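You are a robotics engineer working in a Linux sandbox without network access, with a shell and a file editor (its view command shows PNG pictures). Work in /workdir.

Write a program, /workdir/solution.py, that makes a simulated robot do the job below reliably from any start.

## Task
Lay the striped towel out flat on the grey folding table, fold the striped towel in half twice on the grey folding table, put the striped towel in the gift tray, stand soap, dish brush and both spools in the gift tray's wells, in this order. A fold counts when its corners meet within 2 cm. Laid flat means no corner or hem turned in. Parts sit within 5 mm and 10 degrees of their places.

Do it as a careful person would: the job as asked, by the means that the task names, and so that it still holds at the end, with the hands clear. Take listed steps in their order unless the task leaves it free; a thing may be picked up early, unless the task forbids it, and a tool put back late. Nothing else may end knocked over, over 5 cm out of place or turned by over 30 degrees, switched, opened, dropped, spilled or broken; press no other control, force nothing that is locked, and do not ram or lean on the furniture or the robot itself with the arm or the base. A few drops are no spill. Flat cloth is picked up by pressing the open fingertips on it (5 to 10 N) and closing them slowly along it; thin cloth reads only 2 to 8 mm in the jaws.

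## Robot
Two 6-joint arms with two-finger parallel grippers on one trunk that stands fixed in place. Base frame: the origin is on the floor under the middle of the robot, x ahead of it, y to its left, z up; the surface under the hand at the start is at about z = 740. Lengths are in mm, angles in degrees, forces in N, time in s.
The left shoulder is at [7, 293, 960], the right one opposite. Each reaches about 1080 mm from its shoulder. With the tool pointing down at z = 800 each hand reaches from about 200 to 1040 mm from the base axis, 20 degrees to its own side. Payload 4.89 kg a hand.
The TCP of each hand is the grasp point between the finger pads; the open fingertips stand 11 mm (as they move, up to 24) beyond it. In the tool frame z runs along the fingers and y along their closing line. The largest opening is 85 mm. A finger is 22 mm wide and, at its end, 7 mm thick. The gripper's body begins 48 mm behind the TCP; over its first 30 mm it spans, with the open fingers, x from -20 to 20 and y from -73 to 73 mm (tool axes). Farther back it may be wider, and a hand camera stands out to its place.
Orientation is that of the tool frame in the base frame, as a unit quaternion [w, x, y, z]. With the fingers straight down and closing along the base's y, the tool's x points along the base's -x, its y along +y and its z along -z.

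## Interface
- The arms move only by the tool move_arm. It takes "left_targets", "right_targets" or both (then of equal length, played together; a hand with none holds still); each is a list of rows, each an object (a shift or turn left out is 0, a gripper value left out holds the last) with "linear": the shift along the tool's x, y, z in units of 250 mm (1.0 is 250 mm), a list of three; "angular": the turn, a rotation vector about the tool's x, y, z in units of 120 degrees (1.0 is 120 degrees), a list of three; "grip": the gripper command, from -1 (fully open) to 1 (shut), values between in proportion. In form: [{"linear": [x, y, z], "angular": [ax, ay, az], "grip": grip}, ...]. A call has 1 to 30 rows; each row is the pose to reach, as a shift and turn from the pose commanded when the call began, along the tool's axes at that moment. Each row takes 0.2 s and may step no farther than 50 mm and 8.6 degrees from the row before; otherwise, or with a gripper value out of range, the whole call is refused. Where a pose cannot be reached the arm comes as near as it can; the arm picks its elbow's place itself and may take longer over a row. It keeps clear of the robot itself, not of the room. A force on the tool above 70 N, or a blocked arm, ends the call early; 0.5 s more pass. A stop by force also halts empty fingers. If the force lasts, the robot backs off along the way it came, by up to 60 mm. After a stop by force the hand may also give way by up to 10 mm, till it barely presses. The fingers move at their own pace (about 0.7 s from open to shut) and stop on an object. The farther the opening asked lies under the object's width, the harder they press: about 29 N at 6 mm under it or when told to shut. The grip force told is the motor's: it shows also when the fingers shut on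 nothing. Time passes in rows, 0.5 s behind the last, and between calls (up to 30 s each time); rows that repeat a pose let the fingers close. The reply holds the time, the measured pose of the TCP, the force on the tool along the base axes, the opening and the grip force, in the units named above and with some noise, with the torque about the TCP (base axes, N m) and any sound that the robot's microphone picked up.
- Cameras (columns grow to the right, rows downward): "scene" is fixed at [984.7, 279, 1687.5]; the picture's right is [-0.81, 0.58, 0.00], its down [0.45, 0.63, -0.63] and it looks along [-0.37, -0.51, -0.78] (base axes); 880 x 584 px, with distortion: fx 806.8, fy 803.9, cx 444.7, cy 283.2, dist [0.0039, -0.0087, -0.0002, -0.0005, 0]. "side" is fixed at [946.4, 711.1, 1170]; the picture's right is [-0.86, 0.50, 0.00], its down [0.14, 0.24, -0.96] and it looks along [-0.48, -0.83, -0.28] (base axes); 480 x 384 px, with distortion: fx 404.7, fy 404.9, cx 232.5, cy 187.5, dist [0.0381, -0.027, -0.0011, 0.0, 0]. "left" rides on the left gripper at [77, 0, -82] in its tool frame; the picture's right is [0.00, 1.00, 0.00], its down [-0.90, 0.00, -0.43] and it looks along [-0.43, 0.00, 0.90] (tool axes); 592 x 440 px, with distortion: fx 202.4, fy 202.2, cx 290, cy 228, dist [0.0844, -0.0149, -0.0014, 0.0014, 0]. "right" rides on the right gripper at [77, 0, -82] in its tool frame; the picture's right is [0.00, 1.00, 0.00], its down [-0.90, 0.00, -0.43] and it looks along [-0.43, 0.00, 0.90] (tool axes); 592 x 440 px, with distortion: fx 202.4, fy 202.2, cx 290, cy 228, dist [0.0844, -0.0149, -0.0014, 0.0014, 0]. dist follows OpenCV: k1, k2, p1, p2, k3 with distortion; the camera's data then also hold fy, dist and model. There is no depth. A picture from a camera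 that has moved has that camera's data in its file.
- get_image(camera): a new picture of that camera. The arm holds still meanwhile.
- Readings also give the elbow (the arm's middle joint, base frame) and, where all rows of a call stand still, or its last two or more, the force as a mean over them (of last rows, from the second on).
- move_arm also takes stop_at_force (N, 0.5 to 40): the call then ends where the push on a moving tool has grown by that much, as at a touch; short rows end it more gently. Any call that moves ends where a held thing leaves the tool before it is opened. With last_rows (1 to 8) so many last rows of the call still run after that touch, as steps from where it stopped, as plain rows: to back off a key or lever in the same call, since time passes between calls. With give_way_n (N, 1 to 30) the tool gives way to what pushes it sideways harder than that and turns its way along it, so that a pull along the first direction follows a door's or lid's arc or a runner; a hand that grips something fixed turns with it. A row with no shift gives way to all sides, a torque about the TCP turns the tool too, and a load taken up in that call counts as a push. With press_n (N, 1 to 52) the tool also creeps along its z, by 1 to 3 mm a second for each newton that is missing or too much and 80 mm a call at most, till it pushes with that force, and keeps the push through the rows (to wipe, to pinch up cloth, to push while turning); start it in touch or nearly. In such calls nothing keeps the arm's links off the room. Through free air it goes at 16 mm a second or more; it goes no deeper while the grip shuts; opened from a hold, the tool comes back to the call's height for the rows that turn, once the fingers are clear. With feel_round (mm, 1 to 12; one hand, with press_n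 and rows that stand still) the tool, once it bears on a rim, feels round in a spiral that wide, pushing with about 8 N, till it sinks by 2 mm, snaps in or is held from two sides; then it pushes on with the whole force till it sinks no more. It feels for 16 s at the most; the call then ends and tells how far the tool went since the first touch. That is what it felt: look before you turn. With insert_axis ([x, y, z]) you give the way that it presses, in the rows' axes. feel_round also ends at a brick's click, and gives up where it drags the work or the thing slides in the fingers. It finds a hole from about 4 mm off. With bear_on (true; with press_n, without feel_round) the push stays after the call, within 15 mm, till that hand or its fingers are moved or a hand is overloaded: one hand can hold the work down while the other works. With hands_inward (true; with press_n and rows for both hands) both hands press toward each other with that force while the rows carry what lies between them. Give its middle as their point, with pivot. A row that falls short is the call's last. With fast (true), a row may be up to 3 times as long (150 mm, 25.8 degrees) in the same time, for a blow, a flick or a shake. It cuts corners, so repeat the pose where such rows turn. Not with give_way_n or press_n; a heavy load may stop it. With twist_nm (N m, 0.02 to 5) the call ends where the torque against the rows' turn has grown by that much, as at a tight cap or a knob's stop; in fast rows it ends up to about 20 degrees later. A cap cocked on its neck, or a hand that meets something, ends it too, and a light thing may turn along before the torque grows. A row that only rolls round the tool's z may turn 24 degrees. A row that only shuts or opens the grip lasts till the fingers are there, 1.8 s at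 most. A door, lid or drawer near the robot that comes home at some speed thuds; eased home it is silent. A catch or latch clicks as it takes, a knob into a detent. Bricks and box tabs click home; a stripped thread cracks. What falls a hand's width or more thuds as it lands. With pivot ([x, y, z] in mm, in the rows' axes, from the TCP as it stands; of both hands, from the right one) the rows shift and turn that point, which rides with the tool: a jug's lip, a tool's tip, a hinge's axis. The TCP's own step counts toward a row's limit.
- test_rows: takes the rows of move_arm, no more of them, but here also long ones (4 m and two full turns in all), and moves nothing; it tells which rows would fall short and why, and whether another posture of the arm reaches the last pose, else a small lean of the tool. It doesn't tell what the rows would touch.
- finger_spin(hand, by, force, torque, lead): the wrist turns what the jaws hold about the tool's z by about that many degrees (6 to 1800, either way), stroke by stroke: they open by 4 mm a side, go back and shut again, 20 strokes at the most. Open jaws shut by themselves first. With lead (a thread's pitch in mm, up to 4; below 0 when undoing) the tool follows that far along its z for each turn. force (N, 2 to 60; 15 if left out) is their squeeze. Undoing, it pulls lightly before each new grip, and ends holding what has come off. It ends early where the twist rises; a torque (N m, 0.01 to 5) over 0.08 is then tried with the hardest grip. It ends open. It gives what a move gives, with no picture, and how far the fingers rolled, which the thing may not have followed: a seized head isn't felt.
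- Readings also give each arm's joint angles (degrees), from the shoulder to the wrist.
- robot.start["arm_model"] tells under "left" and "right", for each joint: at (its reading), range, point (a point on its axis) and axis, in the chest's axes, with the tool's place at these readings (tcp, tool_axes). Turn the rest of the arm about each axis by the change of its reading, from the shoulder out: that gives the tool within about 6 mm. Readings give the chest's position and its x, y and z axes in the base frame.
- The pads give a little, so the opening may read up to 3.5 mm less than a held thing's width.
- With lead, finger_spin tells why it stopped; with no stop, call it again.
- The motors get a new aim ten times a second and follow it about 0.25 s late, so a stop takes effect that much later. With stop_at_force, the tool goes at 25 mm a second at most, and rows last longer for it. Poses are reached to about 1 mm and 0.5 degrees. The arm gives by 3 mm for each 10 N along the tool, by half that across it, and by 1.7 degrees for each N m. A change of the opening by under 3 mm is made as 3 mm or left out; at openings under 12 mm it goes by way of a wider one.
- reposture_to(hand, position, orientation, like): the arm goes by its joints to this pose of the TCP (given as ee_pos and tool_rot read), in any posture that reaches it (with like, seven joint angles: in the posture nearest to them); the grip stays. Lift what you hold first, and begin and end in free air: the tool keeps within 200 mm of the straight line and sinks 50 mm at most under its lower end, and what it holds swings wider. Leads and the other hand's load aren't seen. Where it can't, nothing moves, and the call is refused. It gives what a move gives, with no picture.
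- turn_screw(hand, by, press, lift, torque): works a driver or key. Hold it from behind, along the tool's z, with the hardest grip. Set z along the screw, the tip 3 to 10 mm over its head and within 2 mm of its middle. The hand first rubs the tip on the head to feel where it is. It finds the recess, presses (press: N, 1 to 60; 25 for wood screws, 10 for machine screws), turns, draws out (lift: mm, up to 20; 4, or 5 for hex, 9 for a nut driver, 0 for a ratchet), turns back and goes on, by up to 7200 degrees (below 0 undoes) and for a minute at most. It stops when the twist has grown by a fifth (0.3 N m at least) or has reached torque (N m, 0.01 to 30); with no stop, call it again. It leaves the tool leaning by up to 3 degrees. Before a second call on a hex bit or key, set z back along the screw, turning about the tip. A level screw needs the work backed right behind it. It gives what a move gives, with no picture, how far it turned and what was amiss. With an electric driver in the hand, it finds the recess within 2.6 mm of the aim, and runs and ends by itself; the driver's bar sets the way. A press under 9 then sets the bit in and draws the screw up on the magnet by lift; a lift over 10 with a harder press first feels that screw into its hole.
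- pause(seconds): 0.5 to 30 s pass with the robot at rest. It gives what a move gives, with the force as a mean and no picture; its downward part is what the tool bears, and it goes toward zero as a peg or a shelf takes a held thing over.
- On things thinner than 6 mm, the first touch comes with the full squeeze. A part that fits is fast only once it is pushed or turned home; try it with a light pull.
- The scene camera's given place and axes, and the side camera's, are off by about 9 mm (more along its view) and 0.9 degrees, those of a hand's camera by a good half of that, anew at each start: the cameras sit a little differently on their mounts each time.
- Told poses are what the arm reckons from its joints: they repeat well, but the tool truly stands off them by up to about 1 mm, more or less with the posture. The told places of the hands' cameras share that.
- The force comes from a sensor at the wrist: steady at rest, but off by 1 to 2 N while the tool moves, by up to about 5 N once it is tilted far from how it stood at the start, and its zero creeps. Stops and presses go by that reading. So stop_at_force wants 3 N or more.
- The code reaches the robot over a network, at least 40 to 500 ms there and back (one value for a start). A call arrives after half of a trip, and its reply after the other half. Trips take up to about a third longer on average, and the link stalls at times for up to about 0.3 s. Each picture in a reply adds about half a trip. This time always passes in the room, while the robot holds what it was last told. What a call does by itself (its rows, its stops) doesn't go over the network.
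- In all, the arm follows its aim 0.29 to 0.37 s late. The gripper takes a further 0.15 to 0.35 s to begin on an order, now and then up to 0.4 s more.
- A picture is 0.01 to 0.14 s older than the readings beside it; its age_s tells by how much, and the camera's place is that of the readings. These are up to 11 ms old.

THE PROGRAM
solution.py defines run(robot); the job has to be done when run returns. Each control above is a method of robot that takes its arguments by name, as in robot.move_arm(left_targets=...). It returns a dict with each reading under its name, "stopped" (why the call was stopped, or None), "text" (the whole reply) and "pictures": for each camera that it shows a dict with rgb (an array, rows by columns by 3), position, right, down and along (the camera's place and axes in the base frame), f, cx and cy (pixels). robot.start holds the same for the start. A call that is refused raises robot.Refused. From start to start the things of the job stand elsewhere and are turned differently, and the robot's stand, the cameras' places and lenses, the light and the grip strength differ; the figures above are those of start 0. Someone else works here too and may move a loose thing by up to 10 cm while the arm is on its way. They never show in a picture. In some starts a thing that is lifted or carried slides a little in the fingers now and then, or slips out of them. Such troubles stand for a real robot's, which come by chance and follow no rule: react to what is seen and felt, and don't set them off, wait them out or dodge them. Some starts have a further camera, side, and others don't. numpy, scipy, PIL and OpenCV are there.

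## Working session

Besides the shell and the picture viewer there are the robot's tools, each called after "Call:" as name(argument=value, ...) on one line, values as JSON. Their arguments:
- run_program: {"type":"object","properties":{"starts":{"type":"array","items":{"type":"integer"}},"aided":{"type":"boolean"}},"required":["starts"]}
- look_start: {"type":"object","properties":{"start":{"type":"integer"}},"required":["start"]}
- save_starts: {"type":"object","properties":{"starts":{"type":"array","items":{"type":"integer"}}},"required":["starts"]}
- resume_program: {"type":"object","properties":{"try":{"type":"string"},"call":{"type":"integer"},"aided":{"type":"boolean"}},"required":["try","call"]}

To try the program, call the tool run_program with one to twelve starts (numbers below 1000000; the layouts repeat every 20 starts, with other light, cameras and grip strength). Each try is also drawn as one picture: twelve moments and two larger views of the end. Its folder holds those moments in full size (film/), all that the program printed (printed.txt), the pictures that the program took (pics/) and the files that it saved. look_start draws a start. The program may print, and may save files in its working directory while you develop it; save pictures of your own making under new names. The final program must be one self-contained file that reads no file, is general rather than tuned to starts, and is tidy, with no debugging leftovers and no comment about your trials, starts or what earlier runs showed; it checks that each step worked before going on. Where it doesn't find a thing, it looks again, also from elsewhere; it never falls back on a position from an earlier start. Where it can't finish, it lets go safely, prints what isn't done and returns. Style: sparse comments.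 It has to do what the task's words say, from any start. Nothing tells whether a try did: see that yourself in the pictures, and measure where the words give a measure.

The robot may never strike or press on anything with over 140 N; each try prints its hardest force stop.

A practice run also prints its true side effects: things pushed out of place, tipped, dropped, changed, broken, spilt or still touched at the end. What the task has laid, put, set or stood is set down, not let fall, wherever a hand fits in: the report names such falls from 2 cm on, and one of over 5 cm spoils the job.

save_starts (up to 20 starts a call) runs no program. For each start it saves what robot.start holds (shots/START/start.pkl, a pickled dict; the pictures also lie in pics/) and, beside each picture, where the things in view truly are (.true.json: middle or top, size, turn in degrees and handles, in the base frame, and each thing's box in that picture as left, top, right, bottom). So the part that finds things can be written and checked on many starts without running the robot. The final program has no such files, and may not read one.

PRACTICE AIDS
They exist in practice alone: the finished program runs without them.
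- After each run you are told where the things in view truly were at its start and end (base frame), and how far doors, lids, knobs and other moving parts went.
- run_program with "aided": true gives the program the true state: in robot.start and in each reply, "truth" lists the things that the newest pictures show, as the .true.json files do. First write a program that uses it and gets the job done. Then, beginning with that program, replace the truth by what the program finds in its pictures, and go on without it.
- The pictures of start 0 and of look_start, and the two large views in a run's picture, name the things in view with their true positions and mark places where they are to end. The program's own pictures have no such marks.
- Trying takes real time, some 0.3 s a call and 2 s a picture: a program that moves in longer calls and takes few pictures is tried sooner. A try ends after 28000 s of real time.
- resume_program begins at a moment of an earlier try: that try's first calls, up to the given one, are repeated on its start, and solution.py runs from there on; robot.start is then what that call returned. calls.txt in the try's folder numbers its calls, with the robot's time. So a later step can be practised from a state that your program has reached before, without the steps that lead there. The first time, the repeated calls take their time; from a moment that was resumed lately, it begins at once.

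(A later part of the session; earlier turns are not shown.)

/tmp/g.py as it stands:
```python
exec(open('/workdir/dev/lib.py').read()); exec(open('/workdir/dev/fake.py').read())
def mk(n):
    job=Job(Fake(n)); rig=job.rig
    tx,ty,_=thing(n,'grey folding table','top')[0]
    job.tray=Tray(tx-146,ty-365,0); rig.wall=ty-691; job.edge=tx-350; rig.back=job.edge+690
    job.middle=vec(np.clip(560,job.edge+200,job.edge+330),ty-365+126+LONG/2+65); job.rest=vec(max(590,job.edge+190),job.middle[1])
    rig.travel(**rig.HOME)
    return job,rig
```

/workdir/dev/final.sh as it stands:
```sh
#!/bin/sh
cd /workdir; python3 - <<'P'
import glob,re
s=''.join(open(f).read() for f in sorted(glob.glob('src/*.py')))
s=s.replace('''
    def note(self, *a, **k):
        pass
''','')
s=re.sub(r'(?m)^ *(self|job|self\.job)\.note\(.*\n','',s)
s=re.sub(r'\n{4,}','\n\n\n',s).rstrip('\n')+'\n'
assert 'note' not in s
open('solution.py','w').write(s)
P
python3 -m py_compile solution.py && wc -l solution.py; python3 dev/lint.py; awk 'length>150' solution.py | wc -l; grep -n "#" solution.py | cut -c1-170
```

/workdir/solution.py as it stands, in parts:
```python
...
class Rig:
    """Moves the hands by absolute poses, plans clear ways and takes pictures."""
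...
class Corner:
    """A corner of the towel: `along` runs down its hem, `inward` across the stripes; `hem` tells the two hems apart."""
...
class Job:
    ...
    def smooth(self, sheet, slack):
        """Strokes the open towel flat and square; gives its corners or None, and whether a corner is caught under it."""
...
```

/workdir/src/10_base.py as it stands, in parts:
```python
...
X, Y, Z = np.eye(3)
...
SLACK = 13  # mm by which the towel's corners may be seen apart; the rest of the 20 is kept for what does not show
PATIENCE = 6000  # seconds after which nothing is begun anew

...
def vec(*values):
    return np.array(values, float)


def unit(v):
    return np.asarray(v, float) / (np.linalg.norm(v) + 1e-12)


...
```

```bash
cd /workdir; ls -ld --time-style=full-iso runs/08[1-4]_start{*0,*1} src_bak_08* dev/final_084.py 2>/dev/null | awk '{print $7,$9}' | sort | cut -c1-8,19- | tr '\n' ';'; ls -l --time-style=full-iso runs/084_start*/printed.txt | awk '{print substr($7,1,8),$9}'; python3 - <<'E'
import re,glob
for d in sorted(glob.glob('/workdir/runs/083_start*')):
    t=0;out=[];nx=200
    for m in re.finditer(r'\[([\d.]+)\|([\d.]+)s\]',open(d+'/log.txt').read()):
        t+=float(m[2])
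        if float(m[1])>nx: out.append((nx,int(t))); nx+=200
    print(d[-3:],out,m[1],int(t))
E
cat /tmp/g4.py | head -40
```

```text
03:56:21 src_bak_080;04:07:59 runs/081_start230;04:08:11 runs/081_start231;04:34:52 runs/082_start240;04:44:27 runs/082_start241;04:49:20 src_bak_083;05:10:11 runs/083_start271;05:11:56 runs/083_start270;05:24:20 runs/083_start260;05:28:08 runs/083_start261;06:07:27 dev/final_084.py;06:07:27 src_bak_084;09:14:56 runs/084_start110;08:58:26 runs/084_start102/printed.txt
06:50:44 runs/084_start103/printed.txt
08:12:26 runs/084_start104/printed.txt
09:11:23 runs/084_start110/printed.txt
07:02:12 runs/084_start112/printed.txt
08:19:18 runs/084_start113/printed.txt
08:58:27 runs/084_start114/printed.txt
07:06:44 runs/084_start115/printed.txt
06:32:29 runs/084_start116/printed.txt
09:17:59 runs/084_start117/printed.txt
08:31:56 runs/084_start118/printed.txt
08:14:59 runs/084_start119/printed.txt
260 [(200, 491), (400, 999), (600, 1294), (800, 1591)] 921.5 1666
261 [(200, 439), (400, 1030), (600, 1479), (800, 1831), (1000, 2012)] 1025.8 2028
262 [(200, 426), (400, 955), (600, 1394), (800, 1822), (1000, 2302), (1200, 2660), (1400, 3104)] 1573.3 3372
263 [(200, 403), (400, 549)] 541.2 653
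264 [(200, 530), (400, 905), (600, 1204), (800, 1502), (1000, 1980), (1200, 2255), (1400, 2479), (1600, 2743)] 1620.4 2772
265 [(200, 512), (400, 897), (600, 1242)] 759.6 1336
266 [(200, 484), (400, 950)] 493.0 1035
267 [(200, 441), (400, 900)] 514.5 989
268 [(200, 409), (400, 966), (600, 1423), (800, 1934), (1000, 2407), (1200, 2733)] 1359.4 2850
269 [(200, 403), (400, 1005), (600, 1484), (800, 1923), (1000, 2365), (1200, 2665), (1400, 2951)] 1600.0 3247
270 [(200, 458), (400, 634), (600, 798)] 719.4 880
271 [(200, 395), (400, 856)] 485.6 927
exec(open('/tmp/g.py').read())
rng=np.random.default_rng(int(sys.argv[1])); done=set()
RealPack=Pack
def fakepack(mid,size,a=0):
    p=RealPack.__new__(RealPack); p.along,p.across=heading(90+a),heading(a); m=vec(mid@p.along,mid@p.across); p.size=vec(*size); p.low,p.high=m-p.size/2,m+p.size/2; p.middle=mid; return p
class Cloth:
    def __init__(s,*a,**k): pass
    def top_corner(s,g,r): return Corner(g.xy,g.along,g.inward,0,0.95)
Rig.look=lambda s,h: object()
Fake.force=None
Rig.force=lambda s,h: vec(0,0,10)
Rig.width=lambda s,h: max(s.state[h+'_gripper_width'],4.5)
for n in range(20):
  job,rig=mk(n); key=(job.edge,job.tray.place[1])
  if key in done: continue
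  done.add(key); out=[]; notes=[]
  job.note=lambda t,**k: notes.append(t.split('lean')[1] if 'flight' in t else t[9:]) if 'lean' in t else None
  def sp(near,level,seek=True):
      if not rig.look_at(at_height(near,level),[(h,290,0,(lean,0)) for lean in (0,-20) for h in HANDS[::-1]]): notes.append('NOVIEW')
      return fakepack(near+rng.uniform(-8,8,2)*seek,(196,263) if level==TABLE+5 else (196,112),rng.uniform(-4,4))
  job.see_pack=sp
  for k in range(2):
    try:
      rig.travel(**rig.HOME); notes.clear()
      c=job.middle+rng.uniform(-20,20,2); a=rng.uniform(-4,4)
      ring=c+np.array([[132,-196],[132,196],[-132,196],[-132,-196]])@turn(Z,a)[:2,:2].T
      if None in job.close_ups(ring): notes.append('NOCLOSE')
      for i,j in combinations(range(4),2):
          inner=ring+12*np.array([unit(c-p) for p in ring]); d=10*unit(ring[i]-ring[j])
          if not job.stroke(inner[[i,j]],[d,-d]): notes.append('NOSTROKE%d%d'%(i,j))
      pack=job.fold_across(job.fold_long(*job.plan_fold(ring)),99)
      job.carry_packet(pack); pack=sp(job.rest,750); job.neat(pack,752,9); job.carry_packet(pack,to_bay=True); pack=sp(job.tray.bay(),755,False); job.neat(pack,752,9)
      job.carry_packet(pack); pack=sp(job.rest,750)
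      job.see_towel=lambda: None; Pack=lambda c: pack; sl=job.stretch_and_lay; job.stretch_and_lay=lambda s: notes.append('unf')
      job.unfold(); job.stretch_and_lay=sl
      out.append('/'.join(notes))
    except Trouble as e: out.append('/'.join(notes)+' TROUBLE %s'%e)
  print(n,key[0],key[1],' | '.join(out))
```

```bash
cd /workdir; sed -i 's/p.middle=mid; return p/p.middle=mid; p.slant=lambda:0; return p/; s/^for n in range(20):/for n in (0,13,16):/' /tmp/g4.py; timeout 100 python3 /tmp/g4.py 2 | grep -v fake; cat > /tmp/g5.py <<'E'
exec(open('/tmp/g.py').read())
job,rig=mk(0)
Rig.force=lambda s,h: vec(0,0,10)
c=job.middle; ring=c+np.array([[132,-196],[132,196],[-132,196],[-132,-196]])
class C:
    def __init__(s,i): s.i=i; s.points=np.array([ring[i]+20*unit(c-ring[i])*(i==1)])
    def corners(s):
        k=Corner(ring[s.i]*1.0,Y[:2],X[:2]*np.sign(c[0]-ring[s.i][0]),0,0.95); k.whole=s.i!=1; return [k]
job.close_ups=lambda p:[C(i) for i in range(4)]
st=job.stroke
def stroke(p,s,f=5): r=st(p,s,f); print('stroke',np.round(p-c).tolist(),np.round(s).tolist(),f,type(f),r); return r
job.stroke=stroke
print(job.smooth(ring*1.0,4,0)); print(job.smooth(ring*1.0,4,2))
E
python3 /tmp/g5.py | grep -v fake; sed -i 's/^PATIENCE = 6000/PATIENCE = 2150/' src/10_base.py; sh dev/final.sh; grep -n "PATIENCE\|SLACK" solution.py
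```

```text
0 338.0 -312.0  50/ 136 lean 0/ 136 lean 0/ 136 lean 0/unf |  50/ 136 lean 0/ 136 lean 0/ 136 lean 0/unf
13 388.0 -362.0  50/ 136 lean 0/ 136 lean 0/ 136 lean 0/unf |  50/ 136 lean 0/ 136 lean 0/ 136 lean 0/unf
16 238.0 -262.0  50/ 136 lean 0/ 136 lean 0/ 136 lean 0/unf |  50/ 136 lean 0/ 136 lean 0/ 136 lean 0/unf
stroke [[105.0, 156.0], [-2.0, -3.0]] [[29.0, 43.0], [0.0, 0.0]] 4 <class 'int'> True
(None, np.True_)
stroke [[105.0, 156.0], [-2.0, -3.0]] [[29.0, 43.0], [0.0, 0.0]] 4 <class 'int'> True
stroke [[125.0, 149.0], [44.0, -27.0]] [[8.0, 51.0], [0.0, 0.0]] 5 <class 'int'> True
stroke [[91.0, 171.0], [-42.0, 31.0]] [[45.0, 27.0], [0.0, 0.0]] 6 <class 'int'> True
(None, np.True_)
1641 solution.py
0
17:SLACK = 13  # mm by which the towel's corners may be seen apart; the rest of the 20 is kept for what does not show
18:PATIENCE = 2150  # seconds after which nothing is begun anew
1102:        # The last bit goes back and inward, which sweeps the hanging corners out from under the hem.
1140:                # Cloth that is tucked under the towel comes free when the towel is turned over.
1201:        # A slight shear this way brings the lower layer of the first fold out to the far hem, where it has to be pinched.
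1352:        # What is off along the hems stays hidden inside the packet, so it is judged here, and more strictly.
1375:            # The hems trail over the tray's rim, which keeps them from being tucked under.
1610:            # A part that shows nowhere else may be stuck in its well.
17:SLACK = 13  # mm by which the towel's corners may be seen apart; the rest of the 20 is kept for what does not show
18:PATIENCE = 2150  # seconds after which nothing is begun anew
870:        return attempt == 0 or self.rig.state["clock"] < PATIENCE
1406:        return corner.score > 0.85 - (slack - SLACK) / 30 and length(corner.overhang) < slack + 0.5
1414:        slack = SLACK + self.rig.state["clock"] / 3000
```

```bash
cd /workdir; sed -i 's/^PATIENCE = 2150/PATIENCE = 2300/' src/10_base.py; sh dev/final.sh >/dev/null; cp solution.py dev/final_085.py; cp -r src src_bak_085; grep -n "^PATIENCE" solution.py; ls runs | grep -E "start(100|101|105|106|107|108|109|111|137|138)$"
```

```text
18:PATIENCE = 2300  # seconds after which nothing is begun anew
```

Call:
run_program(starts=[100,101,105,106,107,108,109,111,137,138])

```text
start 100: the program ran to its end; ended at 814 s after 411 calls; force stops 0; side effects: none; picture: runs/085_start100/film.png
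truly, at the start (base frame, mm): striped towel middle [558.0, -15.0, 760.0], its own corners [[542.0, 93.0, 741.0], [626.0, -5.0, 741.0], [462.0, -39.0, 741.0], [627.0, 32.0, 744.0]], 19% lying open; grey folding table top [688.0, 53.0, 740.0], turned -90.0 degrees; gift tray top [508.0, -312.0, 745.0], turned -90.0 degrees; round soap middle [530.0, -500.0, 757.0], turned -119.0 degrees; dish brush middle [844.0, -483.0, 771.0], turned 74.0 degrees; yarn spool middle [667.0, -541.0, 765.0], turned -45.0 degrees; yarn spool middle [864.0, -356.0, 765.0], turned -21.0 degrees; gift tray middle [542.0, -312.0, 752.0], turned -90.0 degrees
truly, at the end (base frame, mm): striped towel middle [502.0, -314.0, 752.0], its own corners [[434.0, -225.0, 751.0], [456.0, -227.0, 763.0], [437.0, -221.0, 746.0], [435.0, -229.0, 750.0]], 23% lying open; grey folding table top [688.0, 53.0, 740.0], turned -90.0 degrees; gift tray top [508.0, -312.0, 745.0], turned -90.0 degrees; round soap middle [631.0, -227.0, 762.0], turned -149.0 degrees; dish brush middle [631.0, -296.0, 776.0], turned 14.0 degrees; yarn spool middle [632.0, -356.0, 770.0], turned -45.0 degrees; yarn spool middle [631.0, -408.0, 770.0], turned -21.0 degrees; gift tray middle [542.0, -312.0, 752.0], turned -90.0 degrees
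Setback: a layer stayed behind in the second fold.
Done.

start 101: the program ran to its end; ended at 613 s after 311 calls; force stops 0; side effects: none; picture: runs/085_start101/film.png
truly, at the start (base frame, mm): striped towel middle [583.0, 37.0, 765.0], its own corners [[544.0, 165.0, 741.0], [637.0, 73.0, 741.0], [491.0, -15.0, 760.0], [664.0, 56.0, 741.0]], 21% lying open; grey folding table top [738.0, 103.0, 740.0], turned -90.0 degrees; gift tray top [558.0, -262.0, 745.0], turned -90.0 degrees; round soap middle [782.0, -385.0, 757.0], turned -3.0 degrees; dish brush middle [697.0, -489.0, 771.0], turned 167.0 degrees; yarn spool middle [509.0, -518.0, 765.0], turned 41.0 degrees; yarn spool middle [568.0, -480.0, 765.0], turned 11.0 degrees; gift tray middle [592.0, -262.0, 752.0], turned -90.0 degrees
truly, at the end (base frame, mm): striped towel middle [550.0, -262.0, 751.0], its own corners [[487.0, -166.0, 748.0], [489.0, -171.0, 746.0], [500.0, -168.0, 754.0], [486.0, -169.0, 750.0]], 24% lying open; grey folding table top [738.0, 103.0, 740.0], turned -90.0 degrees; gift tray top [558.0, -262.0, 745.0], turned -90.0 degrees; round soap middle [681.0, -175.0, 762.0], turned -33.0 degrees; dish brush middle [679.0, -247.0, 776.0], turned 107.0 degrees; yarn spool middle [679.0, -307.0, 770.0], turned 41.0 degrees; yarn spool middle [680.0, -358.0, 770.0], turned 11.0 degrees; gift tray middle [592.0, -262.0, 752.0], turned -90.0 degrees
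Done.

start 105: the program ran to its end; ended at 602 s after 298 calls; force stops 0; side effects: none; picture: runs/085_start105/film.png
truly, at the start (base frame, mm): striped towel middle [613.0, 53.0, 764.0], its own corners [[554.0, 149.0, 741.0], [664.0, 82.0, 741.0], [523.0, -2.0, 741.0], [615.0, 146.0, 763.0]], 19% lying open; grey folding table top [738.0, 103.0, 740.0], turned -90.0 degrees; gift tray top [558.0, -262.0, 745.0], turned -90.0 degrees; round soap middle [822.0, -436.0, 757.0], turned 140.0 degrees; dish brush middle [583.0, -441.0, 771.0], turned -10.0 degrees; yarn spool middle [517.0, -545.0, 765.0], turned -147.0 degrees; yarn spool middle [750.0, -428.0, 765.0], turned -102.0 degrees; gift tray middle [592.0, -262.0, 752.0], turned -90.0 degrees
truly, at the end (base frame, mm): striped towel middle [548.0, -263.0, 752.0], its own corners [[486.0, -169.0, 749.0], [489.0, -175.0, 747.0], [501.0, -167.0, 756.0], [491.0, -171.0, 764.0]], 23% lying open; grey folding table top [738.0, 103.0, 740.0], turned -90.0 degrees; gift tray top [558.0, -262.0, 745.0], turned -90.0 degrees; round soap middle [680.0, -175.0, 762.0], turned 110.0 degrees; dish brush middle [680.0, -245.0, 776.0], turned -99.0 degrees; yarn spool middle [680.0, -306.0, 770.0], turned -147.0 degrees; yarn spool middle [680.0, -358.0, 770.0], turned -102.0 degrees; gift tray middle [592.0, -262.0, 752.0], turned -90.0 degrees
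Done.

start 106: the program ran to its end; ended at 644 s after 328 calls; force stops 0; side effects: none; picture: runs/085_start106/film.png
truly, at the start (base frame, mm): striped towel middle [473.0, 77.0, 766.0], its own corners [[435.0, 194.0, 741.0], [527.0, 121.0, 741.0], [378.0, -21.0, 753.0], [488.0, 140.0, 786.0]], 21% lying open; grey folding table top [688.0, 103.0, 740.0], turned -90.0 degrees; gift tray top [508.0, -262.0, 745.0], turned -90.0 degrees; round soap middle [685.0, -524.0, 757.0], turned 175.0 degrees; dish brush middle [557.0, -495.0, 771.0], turned 165.0 degrees; yarn spool middle [425.0, -516.0, 765.0], turned 87.0 degrees; yarn spool middle [372.0, -435.0, 765.0], turned -117.0 degrees; gift tray middle [542.0, -262.0, 752.0], turned -90.0 degrees
truly, at the end (base frame, mm): striped towel middle [498.0, -256.0, 752.0], its own corners [[432.0, -165.0, 750.0], [433.0, -169.0, 746.0], [444.0, -161.0, 752.0], [432.0, -168.0, 751.0]], 22% lying open; grey folding table top [688.0, 103.0, 740.0], turned -90.0 degrees; gift tray top [504.0, -258.0, 745.0], turned -91.0 degrees; round soap middle [627.0, -174.0, 762.0], turned 113.0 degrees; dish brush middle [627.0, -244.0, 776.0], turned -134.0 degrees; yarn spool middle [625.0, -356.0, 770.0], turned 85.0 degrees; yarn spool middle [627.0, -304.0, 770.0], turned -124.0 degrees; gift tray middle [538.0, -259.0, 752.0], turned -91.0 degrees
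Done.

start 107: the program ran to its end; ended at 565 s after 290 calls; force stops 0; side effects: none; picture: runs/085_start107/film.png
truly, at the start (base frame, mm): striped towel middle [447.0, 17.0, 761.0], its own corners [[352.0, 93.0, 741.0], [469.0, 75.0, 741.0], [401.0, -38.0, 755.0], [473.0, 103.0, 742.0]], 24% lying open; grey folding table top [638.0, 53.0, 740.0], turned -90.0 degrees; gift tray top [458.0, -312.0, 745.0], turned -90.0 degrees; round soap middle [598.0, -587.0, 757.0], turned -42.0 degrees; dish brush middle [496.0, -564.0, 771.0], turned 122.0 degrees; yarn spool middle [387.0, -500.0, 765.0], turned -5.0 degrees; yarn spool middle [768.0, -408.0, 765.0], turned 103.0 degrees; gift tray middle [492.0, -312.0, 752.0], turned -90.0 degrees
truly, at the end (base frame, mm): striped towel middle [447.0, -312.0, 751.0], its own corners [[389.0, -216.0, 755.0], [390.0, -217.0, 746.0], [400.0, -218.0, 755.0], [387.0, -222.0, 755.0]], 23% lying open; grey folding table top [638.0, 53.0, 740.0], turned -90.0 degrees; gift tray top [458.0, -312.0, 745.0], turned -90.0 degrees; round soap middle [582.0, -227.0, 762.0], turned -42.0 degrees; dish brush middle [582.0, -294.0, 776.0], turned 122.0 degrees; yarn spool middle [582.0, -356.0, 770.0], turned -5.0 degrees; yarn spool middle [581.0, -408.0, 770.0], turned 103.0 degrees; gift tray middle [492.0, -312.0, 752.0], turned -90.0 degrees
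Done.

start 108: the program ran to its end; ended at 2310 s after 986 calls; force stops 0; side effects: none; picture: runs/085_start108/film.png
truly, at the start (base frame, mm): striped towel middle [596.0, 103.0, 760.0], its own corners [[502.0, 185.0, 741.0], [617.0, 165.0, 741.0], [560.0, 25.0, 741.0], [629.0, 169.0, 742.0]], 25% lying open; grey folding table top [738.0, 103.0, 740.0], turned -90.0 degrees; gift tray top [558.0, -262.0, 745.0], turned -90.0 degrees; round soap middle [700.0, -461.0, 757.0], turned 89.0 degrees; dish brush middle [625.0, -488.0, 771.0], turned 24.0 degrees; yarn spool middle [537.0, -507.0, 765.0], turned 150.0 degrees; yarn spool middle [459.0, -421.0, 765.0], turned 4.0 degrees; gift tray middle [592.0, -262.0, 752.0], turned -90.0 degrees
truly, at the end (base frame, mm): striped towel middle [631.0, 128.0, 744.0], its own corners [[698.0, 300.0, 766.0], [728.0, -42.0, 756.0], [511.0, -71.0, 741.0], [518.0, 319.0, 741.0]], 78% lying open; grey folding table top [738.0, 103.0, 740.0], turned -90.0 degrees; gift tray top [558.0, -262.0, 745.0], turned -90.0 degrees; round soap middle [700.0, -461.0, 757.0], turned 89.0 degrees; dish brush middle [625.0, -488.0, 771.0], turned 24.0 degrees; yarn spool middle [537.0, -507.0, 765.0], turned 150.0 degrees; yarn spool middle [459.0, -421.0, 765.0], turned 4.0 degrees; gift tray middle [592.0, -262.0, 752.0], turned -90.0 degrees; folded baby jumper middle [574.0, 655.0, 802.0], turned -90.0 degrees; folded baby jumper middle [574.0, 651.0, 777.0], turned -89.0 degrees; folded baby jumper middle [578.0, 655.0, 752.0], turned -91.0 degrees
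Setback: the corners do not meet after the first fold.
Setback: the corners do not meet after the first fold.
Setback: a layer stayed behind in the second fold.
Setback: a layer stayed behind in the second fold.
Setback: the towel could not be laid flat.
Not done: folding the towel and laying it in the tray; standing the parts in their wells.

start 109: the program ran to its end; ended at 2247 s after 1199 calls; force stops 0; side effects: none; picture: runs/085_start109/film.png
truly, at the start (base frame, mm): striped towel middle [579.0, -20.0, 762.0], its own corners [[502.0, 84.0, 741.0], [603.0, 45.0, 741.0], [506.0, -117.0, 747.0], [662.0, 24.0, 741.0]], 23% lying open; grey folding table top [738.0, 103.0, 740.0], turned -90.0 degrees; gift tray top [558.0, -262.0, 745.0], turned -90.0 degrees; round soap middle [860.0, -472.0, 757.0], turned 157.0 degrees; dish brush middle [774.0, -472.0, 771.0], turned 66.0 degrees; yarn spool middle [621.0, -457.0, 765.0], turned -164.0 degrees; yarn spool middle [426.0, -507.0, 765.0], turned -87.0 degrees; gift tray middle [592.0, -262.0, 752.0], turned -90.0 degrees
truly, at the end (base frame, mm): striped towel middle [551.0, -256.0, 750.0], its own corners [[487.0, -167.0, 758.0], [500.0, -167.0, 755.0], [487.0, -162.0, 746.0], [486.0, -161.0, 747.0]], 25% lying open; grey folding table top [738.0, 103.0, 740.0], turned -90.0 degrees; gift tray top [557.0, -257.0, 745.0], turned -91.0 degrees; round soap middle [680.0, -172.0, 762.0], turned 64.0 degrees; dish brush middle [680.0, -242.0, 776.0], turned 64.0 degrees; yarn spool middle [678.0, -356.0, 770.0], turned -164.0 degrees; yarn spool middle [678.0, -303.0, 770.0], turned -82.0 degrees; gift tray middle [591.0, -258.0, 752.0], turned -91.0 degrees; folded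 baby jumper middle [573.0, 655.0, 802.0], turned -90.0 degrees; folded baby jumper middle [574.0, 651.0, 777.0], turned -89.0 degrees; folded baby jumper middle [578.0, 655.0, 752.0], turned -91.0 degrees
truly, parts that move: right window handle turns from 0 (shut) to 90 (open) degrees: 0 at the start, 0 to 0 on the way, 0 at the end
Setback: the towel's corners do not meet.
Done.

start 111: the program ran to its end; ended at 1857 s after 869 calls; force stops 0; side effects: none; picture: runs/085_start111/film.png
truly, at the start (base frame, mm): striped towel middle [518.0, 6.0, 762.0], its own corners [[488.0, 132.0, 741.0], [568.0, 45.0, 741.0], [446.0, -28.0, 750.0], [547.0, 80.0, 774.0]], 25% lying open; grey folding table top [688.0, 103.0, 740.0], turned -90.0 degrees; gift tray top [508.0, -262.0, 745.0], turned -90.0 degrees; round soap middle [736.0, -474.0, 757.0], turned -164.0 degrees; dish brush middle [518.0, -532.0, 771.0], turned -169.0 degrees; yarn spool middle [383.0, -456.0, 765.0], turned 178.0 degrees; yarn spool middle [502.0, -453.0, 765.0], turned -135.0 degrees; gift tray middle [542.0, -262.0, 752.0], turned -90.0 degrees
truly, at the end (base frame, mm): striped towel middle [503.0, -261.0, 752.0], its own corners [[438.0, -169.0, 746.0], [438.0, -171.0, 753.0], [437.0, -170.0, 755.0], [451.0, -172.0, 765.0]], 23% lying open; grey folding table top [688.0, 103.0, 740.0], turned -90.0 degrees; gift tray top [508.0, -262.0, 745.0], turned -90.0 degrees; round soap middle [631.0, -176.0, 762.0], turned -165.0 degrees; dish brush middle [632.0, -244.0, 776.0], turned -169.0 degrees; yarn spool middle [631.0, -305.0, 770.0], turned 178.0 degrees; yarn spool middle [632.0, -357.0, 770.0], turned -135.0 degrees; gift tray middle [542.0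, -262.0, 752.0], turned -90.0 degrees
Done.

start 137: the program ran to its end; ended at 2369 s after 1450 calls; force stops 2, the hardest at 132 N; side effects: pressed on the robot itself with the arm or base; picture: runs/085_start137/film.png
truly, at the start (base frame, mm): striped towel middle [540.0, 113.0, 763.0], its own corners [[469.0, 184.0, 741.0], [582.0, 148.0, 741.0], [451.0, 70.0, 743.0], [585.0, 175.0, 741.0]], 22% lying open; grey folding table top [688.0, 103.0, 740.0], turned -90.0 degrees; gift tray top [508.0, -262.0, 745.0], turned -90.0 degrees; round soap middle [803.0, -473.0, 757.0], turned 96.0 degrees; dish brush middle [398.0, -433.0, 771.0], turned -113.0 degrees; yarn spool middle [434.0, -534.0, 765.0], turned -162.0 degrees; yarn spool middle [574.0, -427.0, 765.0], turned -30.0 degrees; gift tray middle [542.0, -262.0, 752.0], turned -90.0 degrees
truly, at the end (base frame, mm): striped towel middle [475.0, 198.0, 746.0], its own corners [[441.0, -40.0, 744.0], [628.0, 281.0, 742.0], [463.0, 388.0, 744.0], [558.0, 138.0, 741.0]], 50% lying open; grey folding table top [688.0, 103.0, 740.0], turned -90.0 degrees; gift tray top [508.0, -262.0, 745.0], turned -90.0 degrees; round soap middle [803.0, -473.0, 757.0], turned 96.0 degrees; dish brush middle [398.0, -433.0, 771.0], turned -113.0 degrees; yarn spool middle [434.0, -534.0, 765.0], turned -162.0 degrees; yarn spool middle [574.0, -427.0, 765.0], turned -30.0 degrees; gift tray middle [542.0, -262.0, 752.0], turned -90.0 degrees; folded baby jumper middle [523.0, 655.0, 802.0], turned -90.0 degrees; folded baby jumper middle [524.0, 651.0, 777.0], turned -89.0 degrees; folded baby jumper middle [528.0, 655.0, 752.0], turned -91.0 degrees
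Setback: the corners do not meet after the first fold.
Setback: no clear way for the hands.
Setback: the towel could not be laid flat.
Not done: folding the towel and laying it in the tray; standing the parts in their wells.

start 138: the program ran to its end; ended at 715 s after 392 calls; force stops 0; side effects: none; picture: runs/085_start138/film.png
truly, at the start (base frame, mm): striped towel middle [563.0, 39.0, 761.0], its own corners [[527.0, 159.0, 741.0], [626.0, 87.0, 741.0], [493.0, 8.0, 746.0], [642.0, 60.0, 745.0]], 23% lying open; grey folding table top [738.0, 53.0, 740.0], turned -90.0 degrees; gift tray top [558.0, -312.0, 745.0], turned -90.0 degrees; round soap middle [610.0, -581.0, 757.0], turned 8.0 degrees; dish brush middle [551.0, -494.0, 771.0], turned -170.0 degrees; yarn spool middle [421.0, -390.0, 765.0], turned -70.0 degrees; yarn spool middle [763.0, -531.0, 765.0], turned 59.0 degrees; gift tray middle [592.0, -312.0, 752.0], turned -90.0 degrees
truly, at the end (base frame, mm): striped towel middle [561.0, -310.0, 754.0], its own corners [[513.0, -211.0, 752.0], [485.0, -223.0, 748.0], [525.0, -219.0, 754.0], [511.0, -219.0, 752.0]], 23% lying open; grey folding table top [738.0, 53.0, 740.0], turned -90.0 degrees; gift tray top [558.0, -312.0, 745.0], turned -90.0 degrees; round soap middle [682.0, -225.0, 762.0], turned -27.0 degrees; dish brush middle [682.0, -296.0, 776.0], turned -170.0 degrees; yarn spool middle [683.0, -355.0, 770.0], turned -79.0 degrees; yarn spool middle [682.0, -407.0, 770.0], turned 56.0 degrees; gift tray middle [592.0, -312.0, 752.0], turned -90.0 degrees
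truly, parts that move: right window handle turns from 0 (shut) to 90 (open) degrees: 0 at the start, 0 to 0 on the way, 0 at the end
Done.
```

```bash
cd /workdir; grep -n "PATIENCE" src/*.py; ls runs | tail -12; ls runs/085_start138 runs/085_start138/pics | tail -30; tail -30 runs/085_start138/printed.txt; tail -30 runs/085_start137/printed.txt
```

```text
src/10_base.py:18:PATIENCE = 2300  # seconds after which nothing is begun anew
src/60_job.py:6:        return attempt == 0 or self.rig.state["clock"] < PATIENCE
084_start118
084_start119
085_start100
085_start101
085_start105
085_start106
085_start107
085_start108
085_start109
085_start111
085_start137
085_start138
393_right.json
393_right.png
395_right.json
395_right.png
397_right.json
397_right.png
399_right.json
399_right.png
405_right.json
405_right.png
412_right.json
412_right.png
414_right.json
414_right.png
416_right.json
416_right.png
418_right.json
418_right.png
420_right.json
420_right.png
426_right.json
426_right.png
433_right.json
433_right.png
435_right.json
435_right.png
437_right.json
437_right.png
439_right.json
439_right.png
Done.
Setback: the corners do not meet after the first fold.
Setback: no clear way for the hands.
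Setback: the towel could not be laid flat.
Not done: folding the towel and laying it in the tray; standing the parts in their wells.
```

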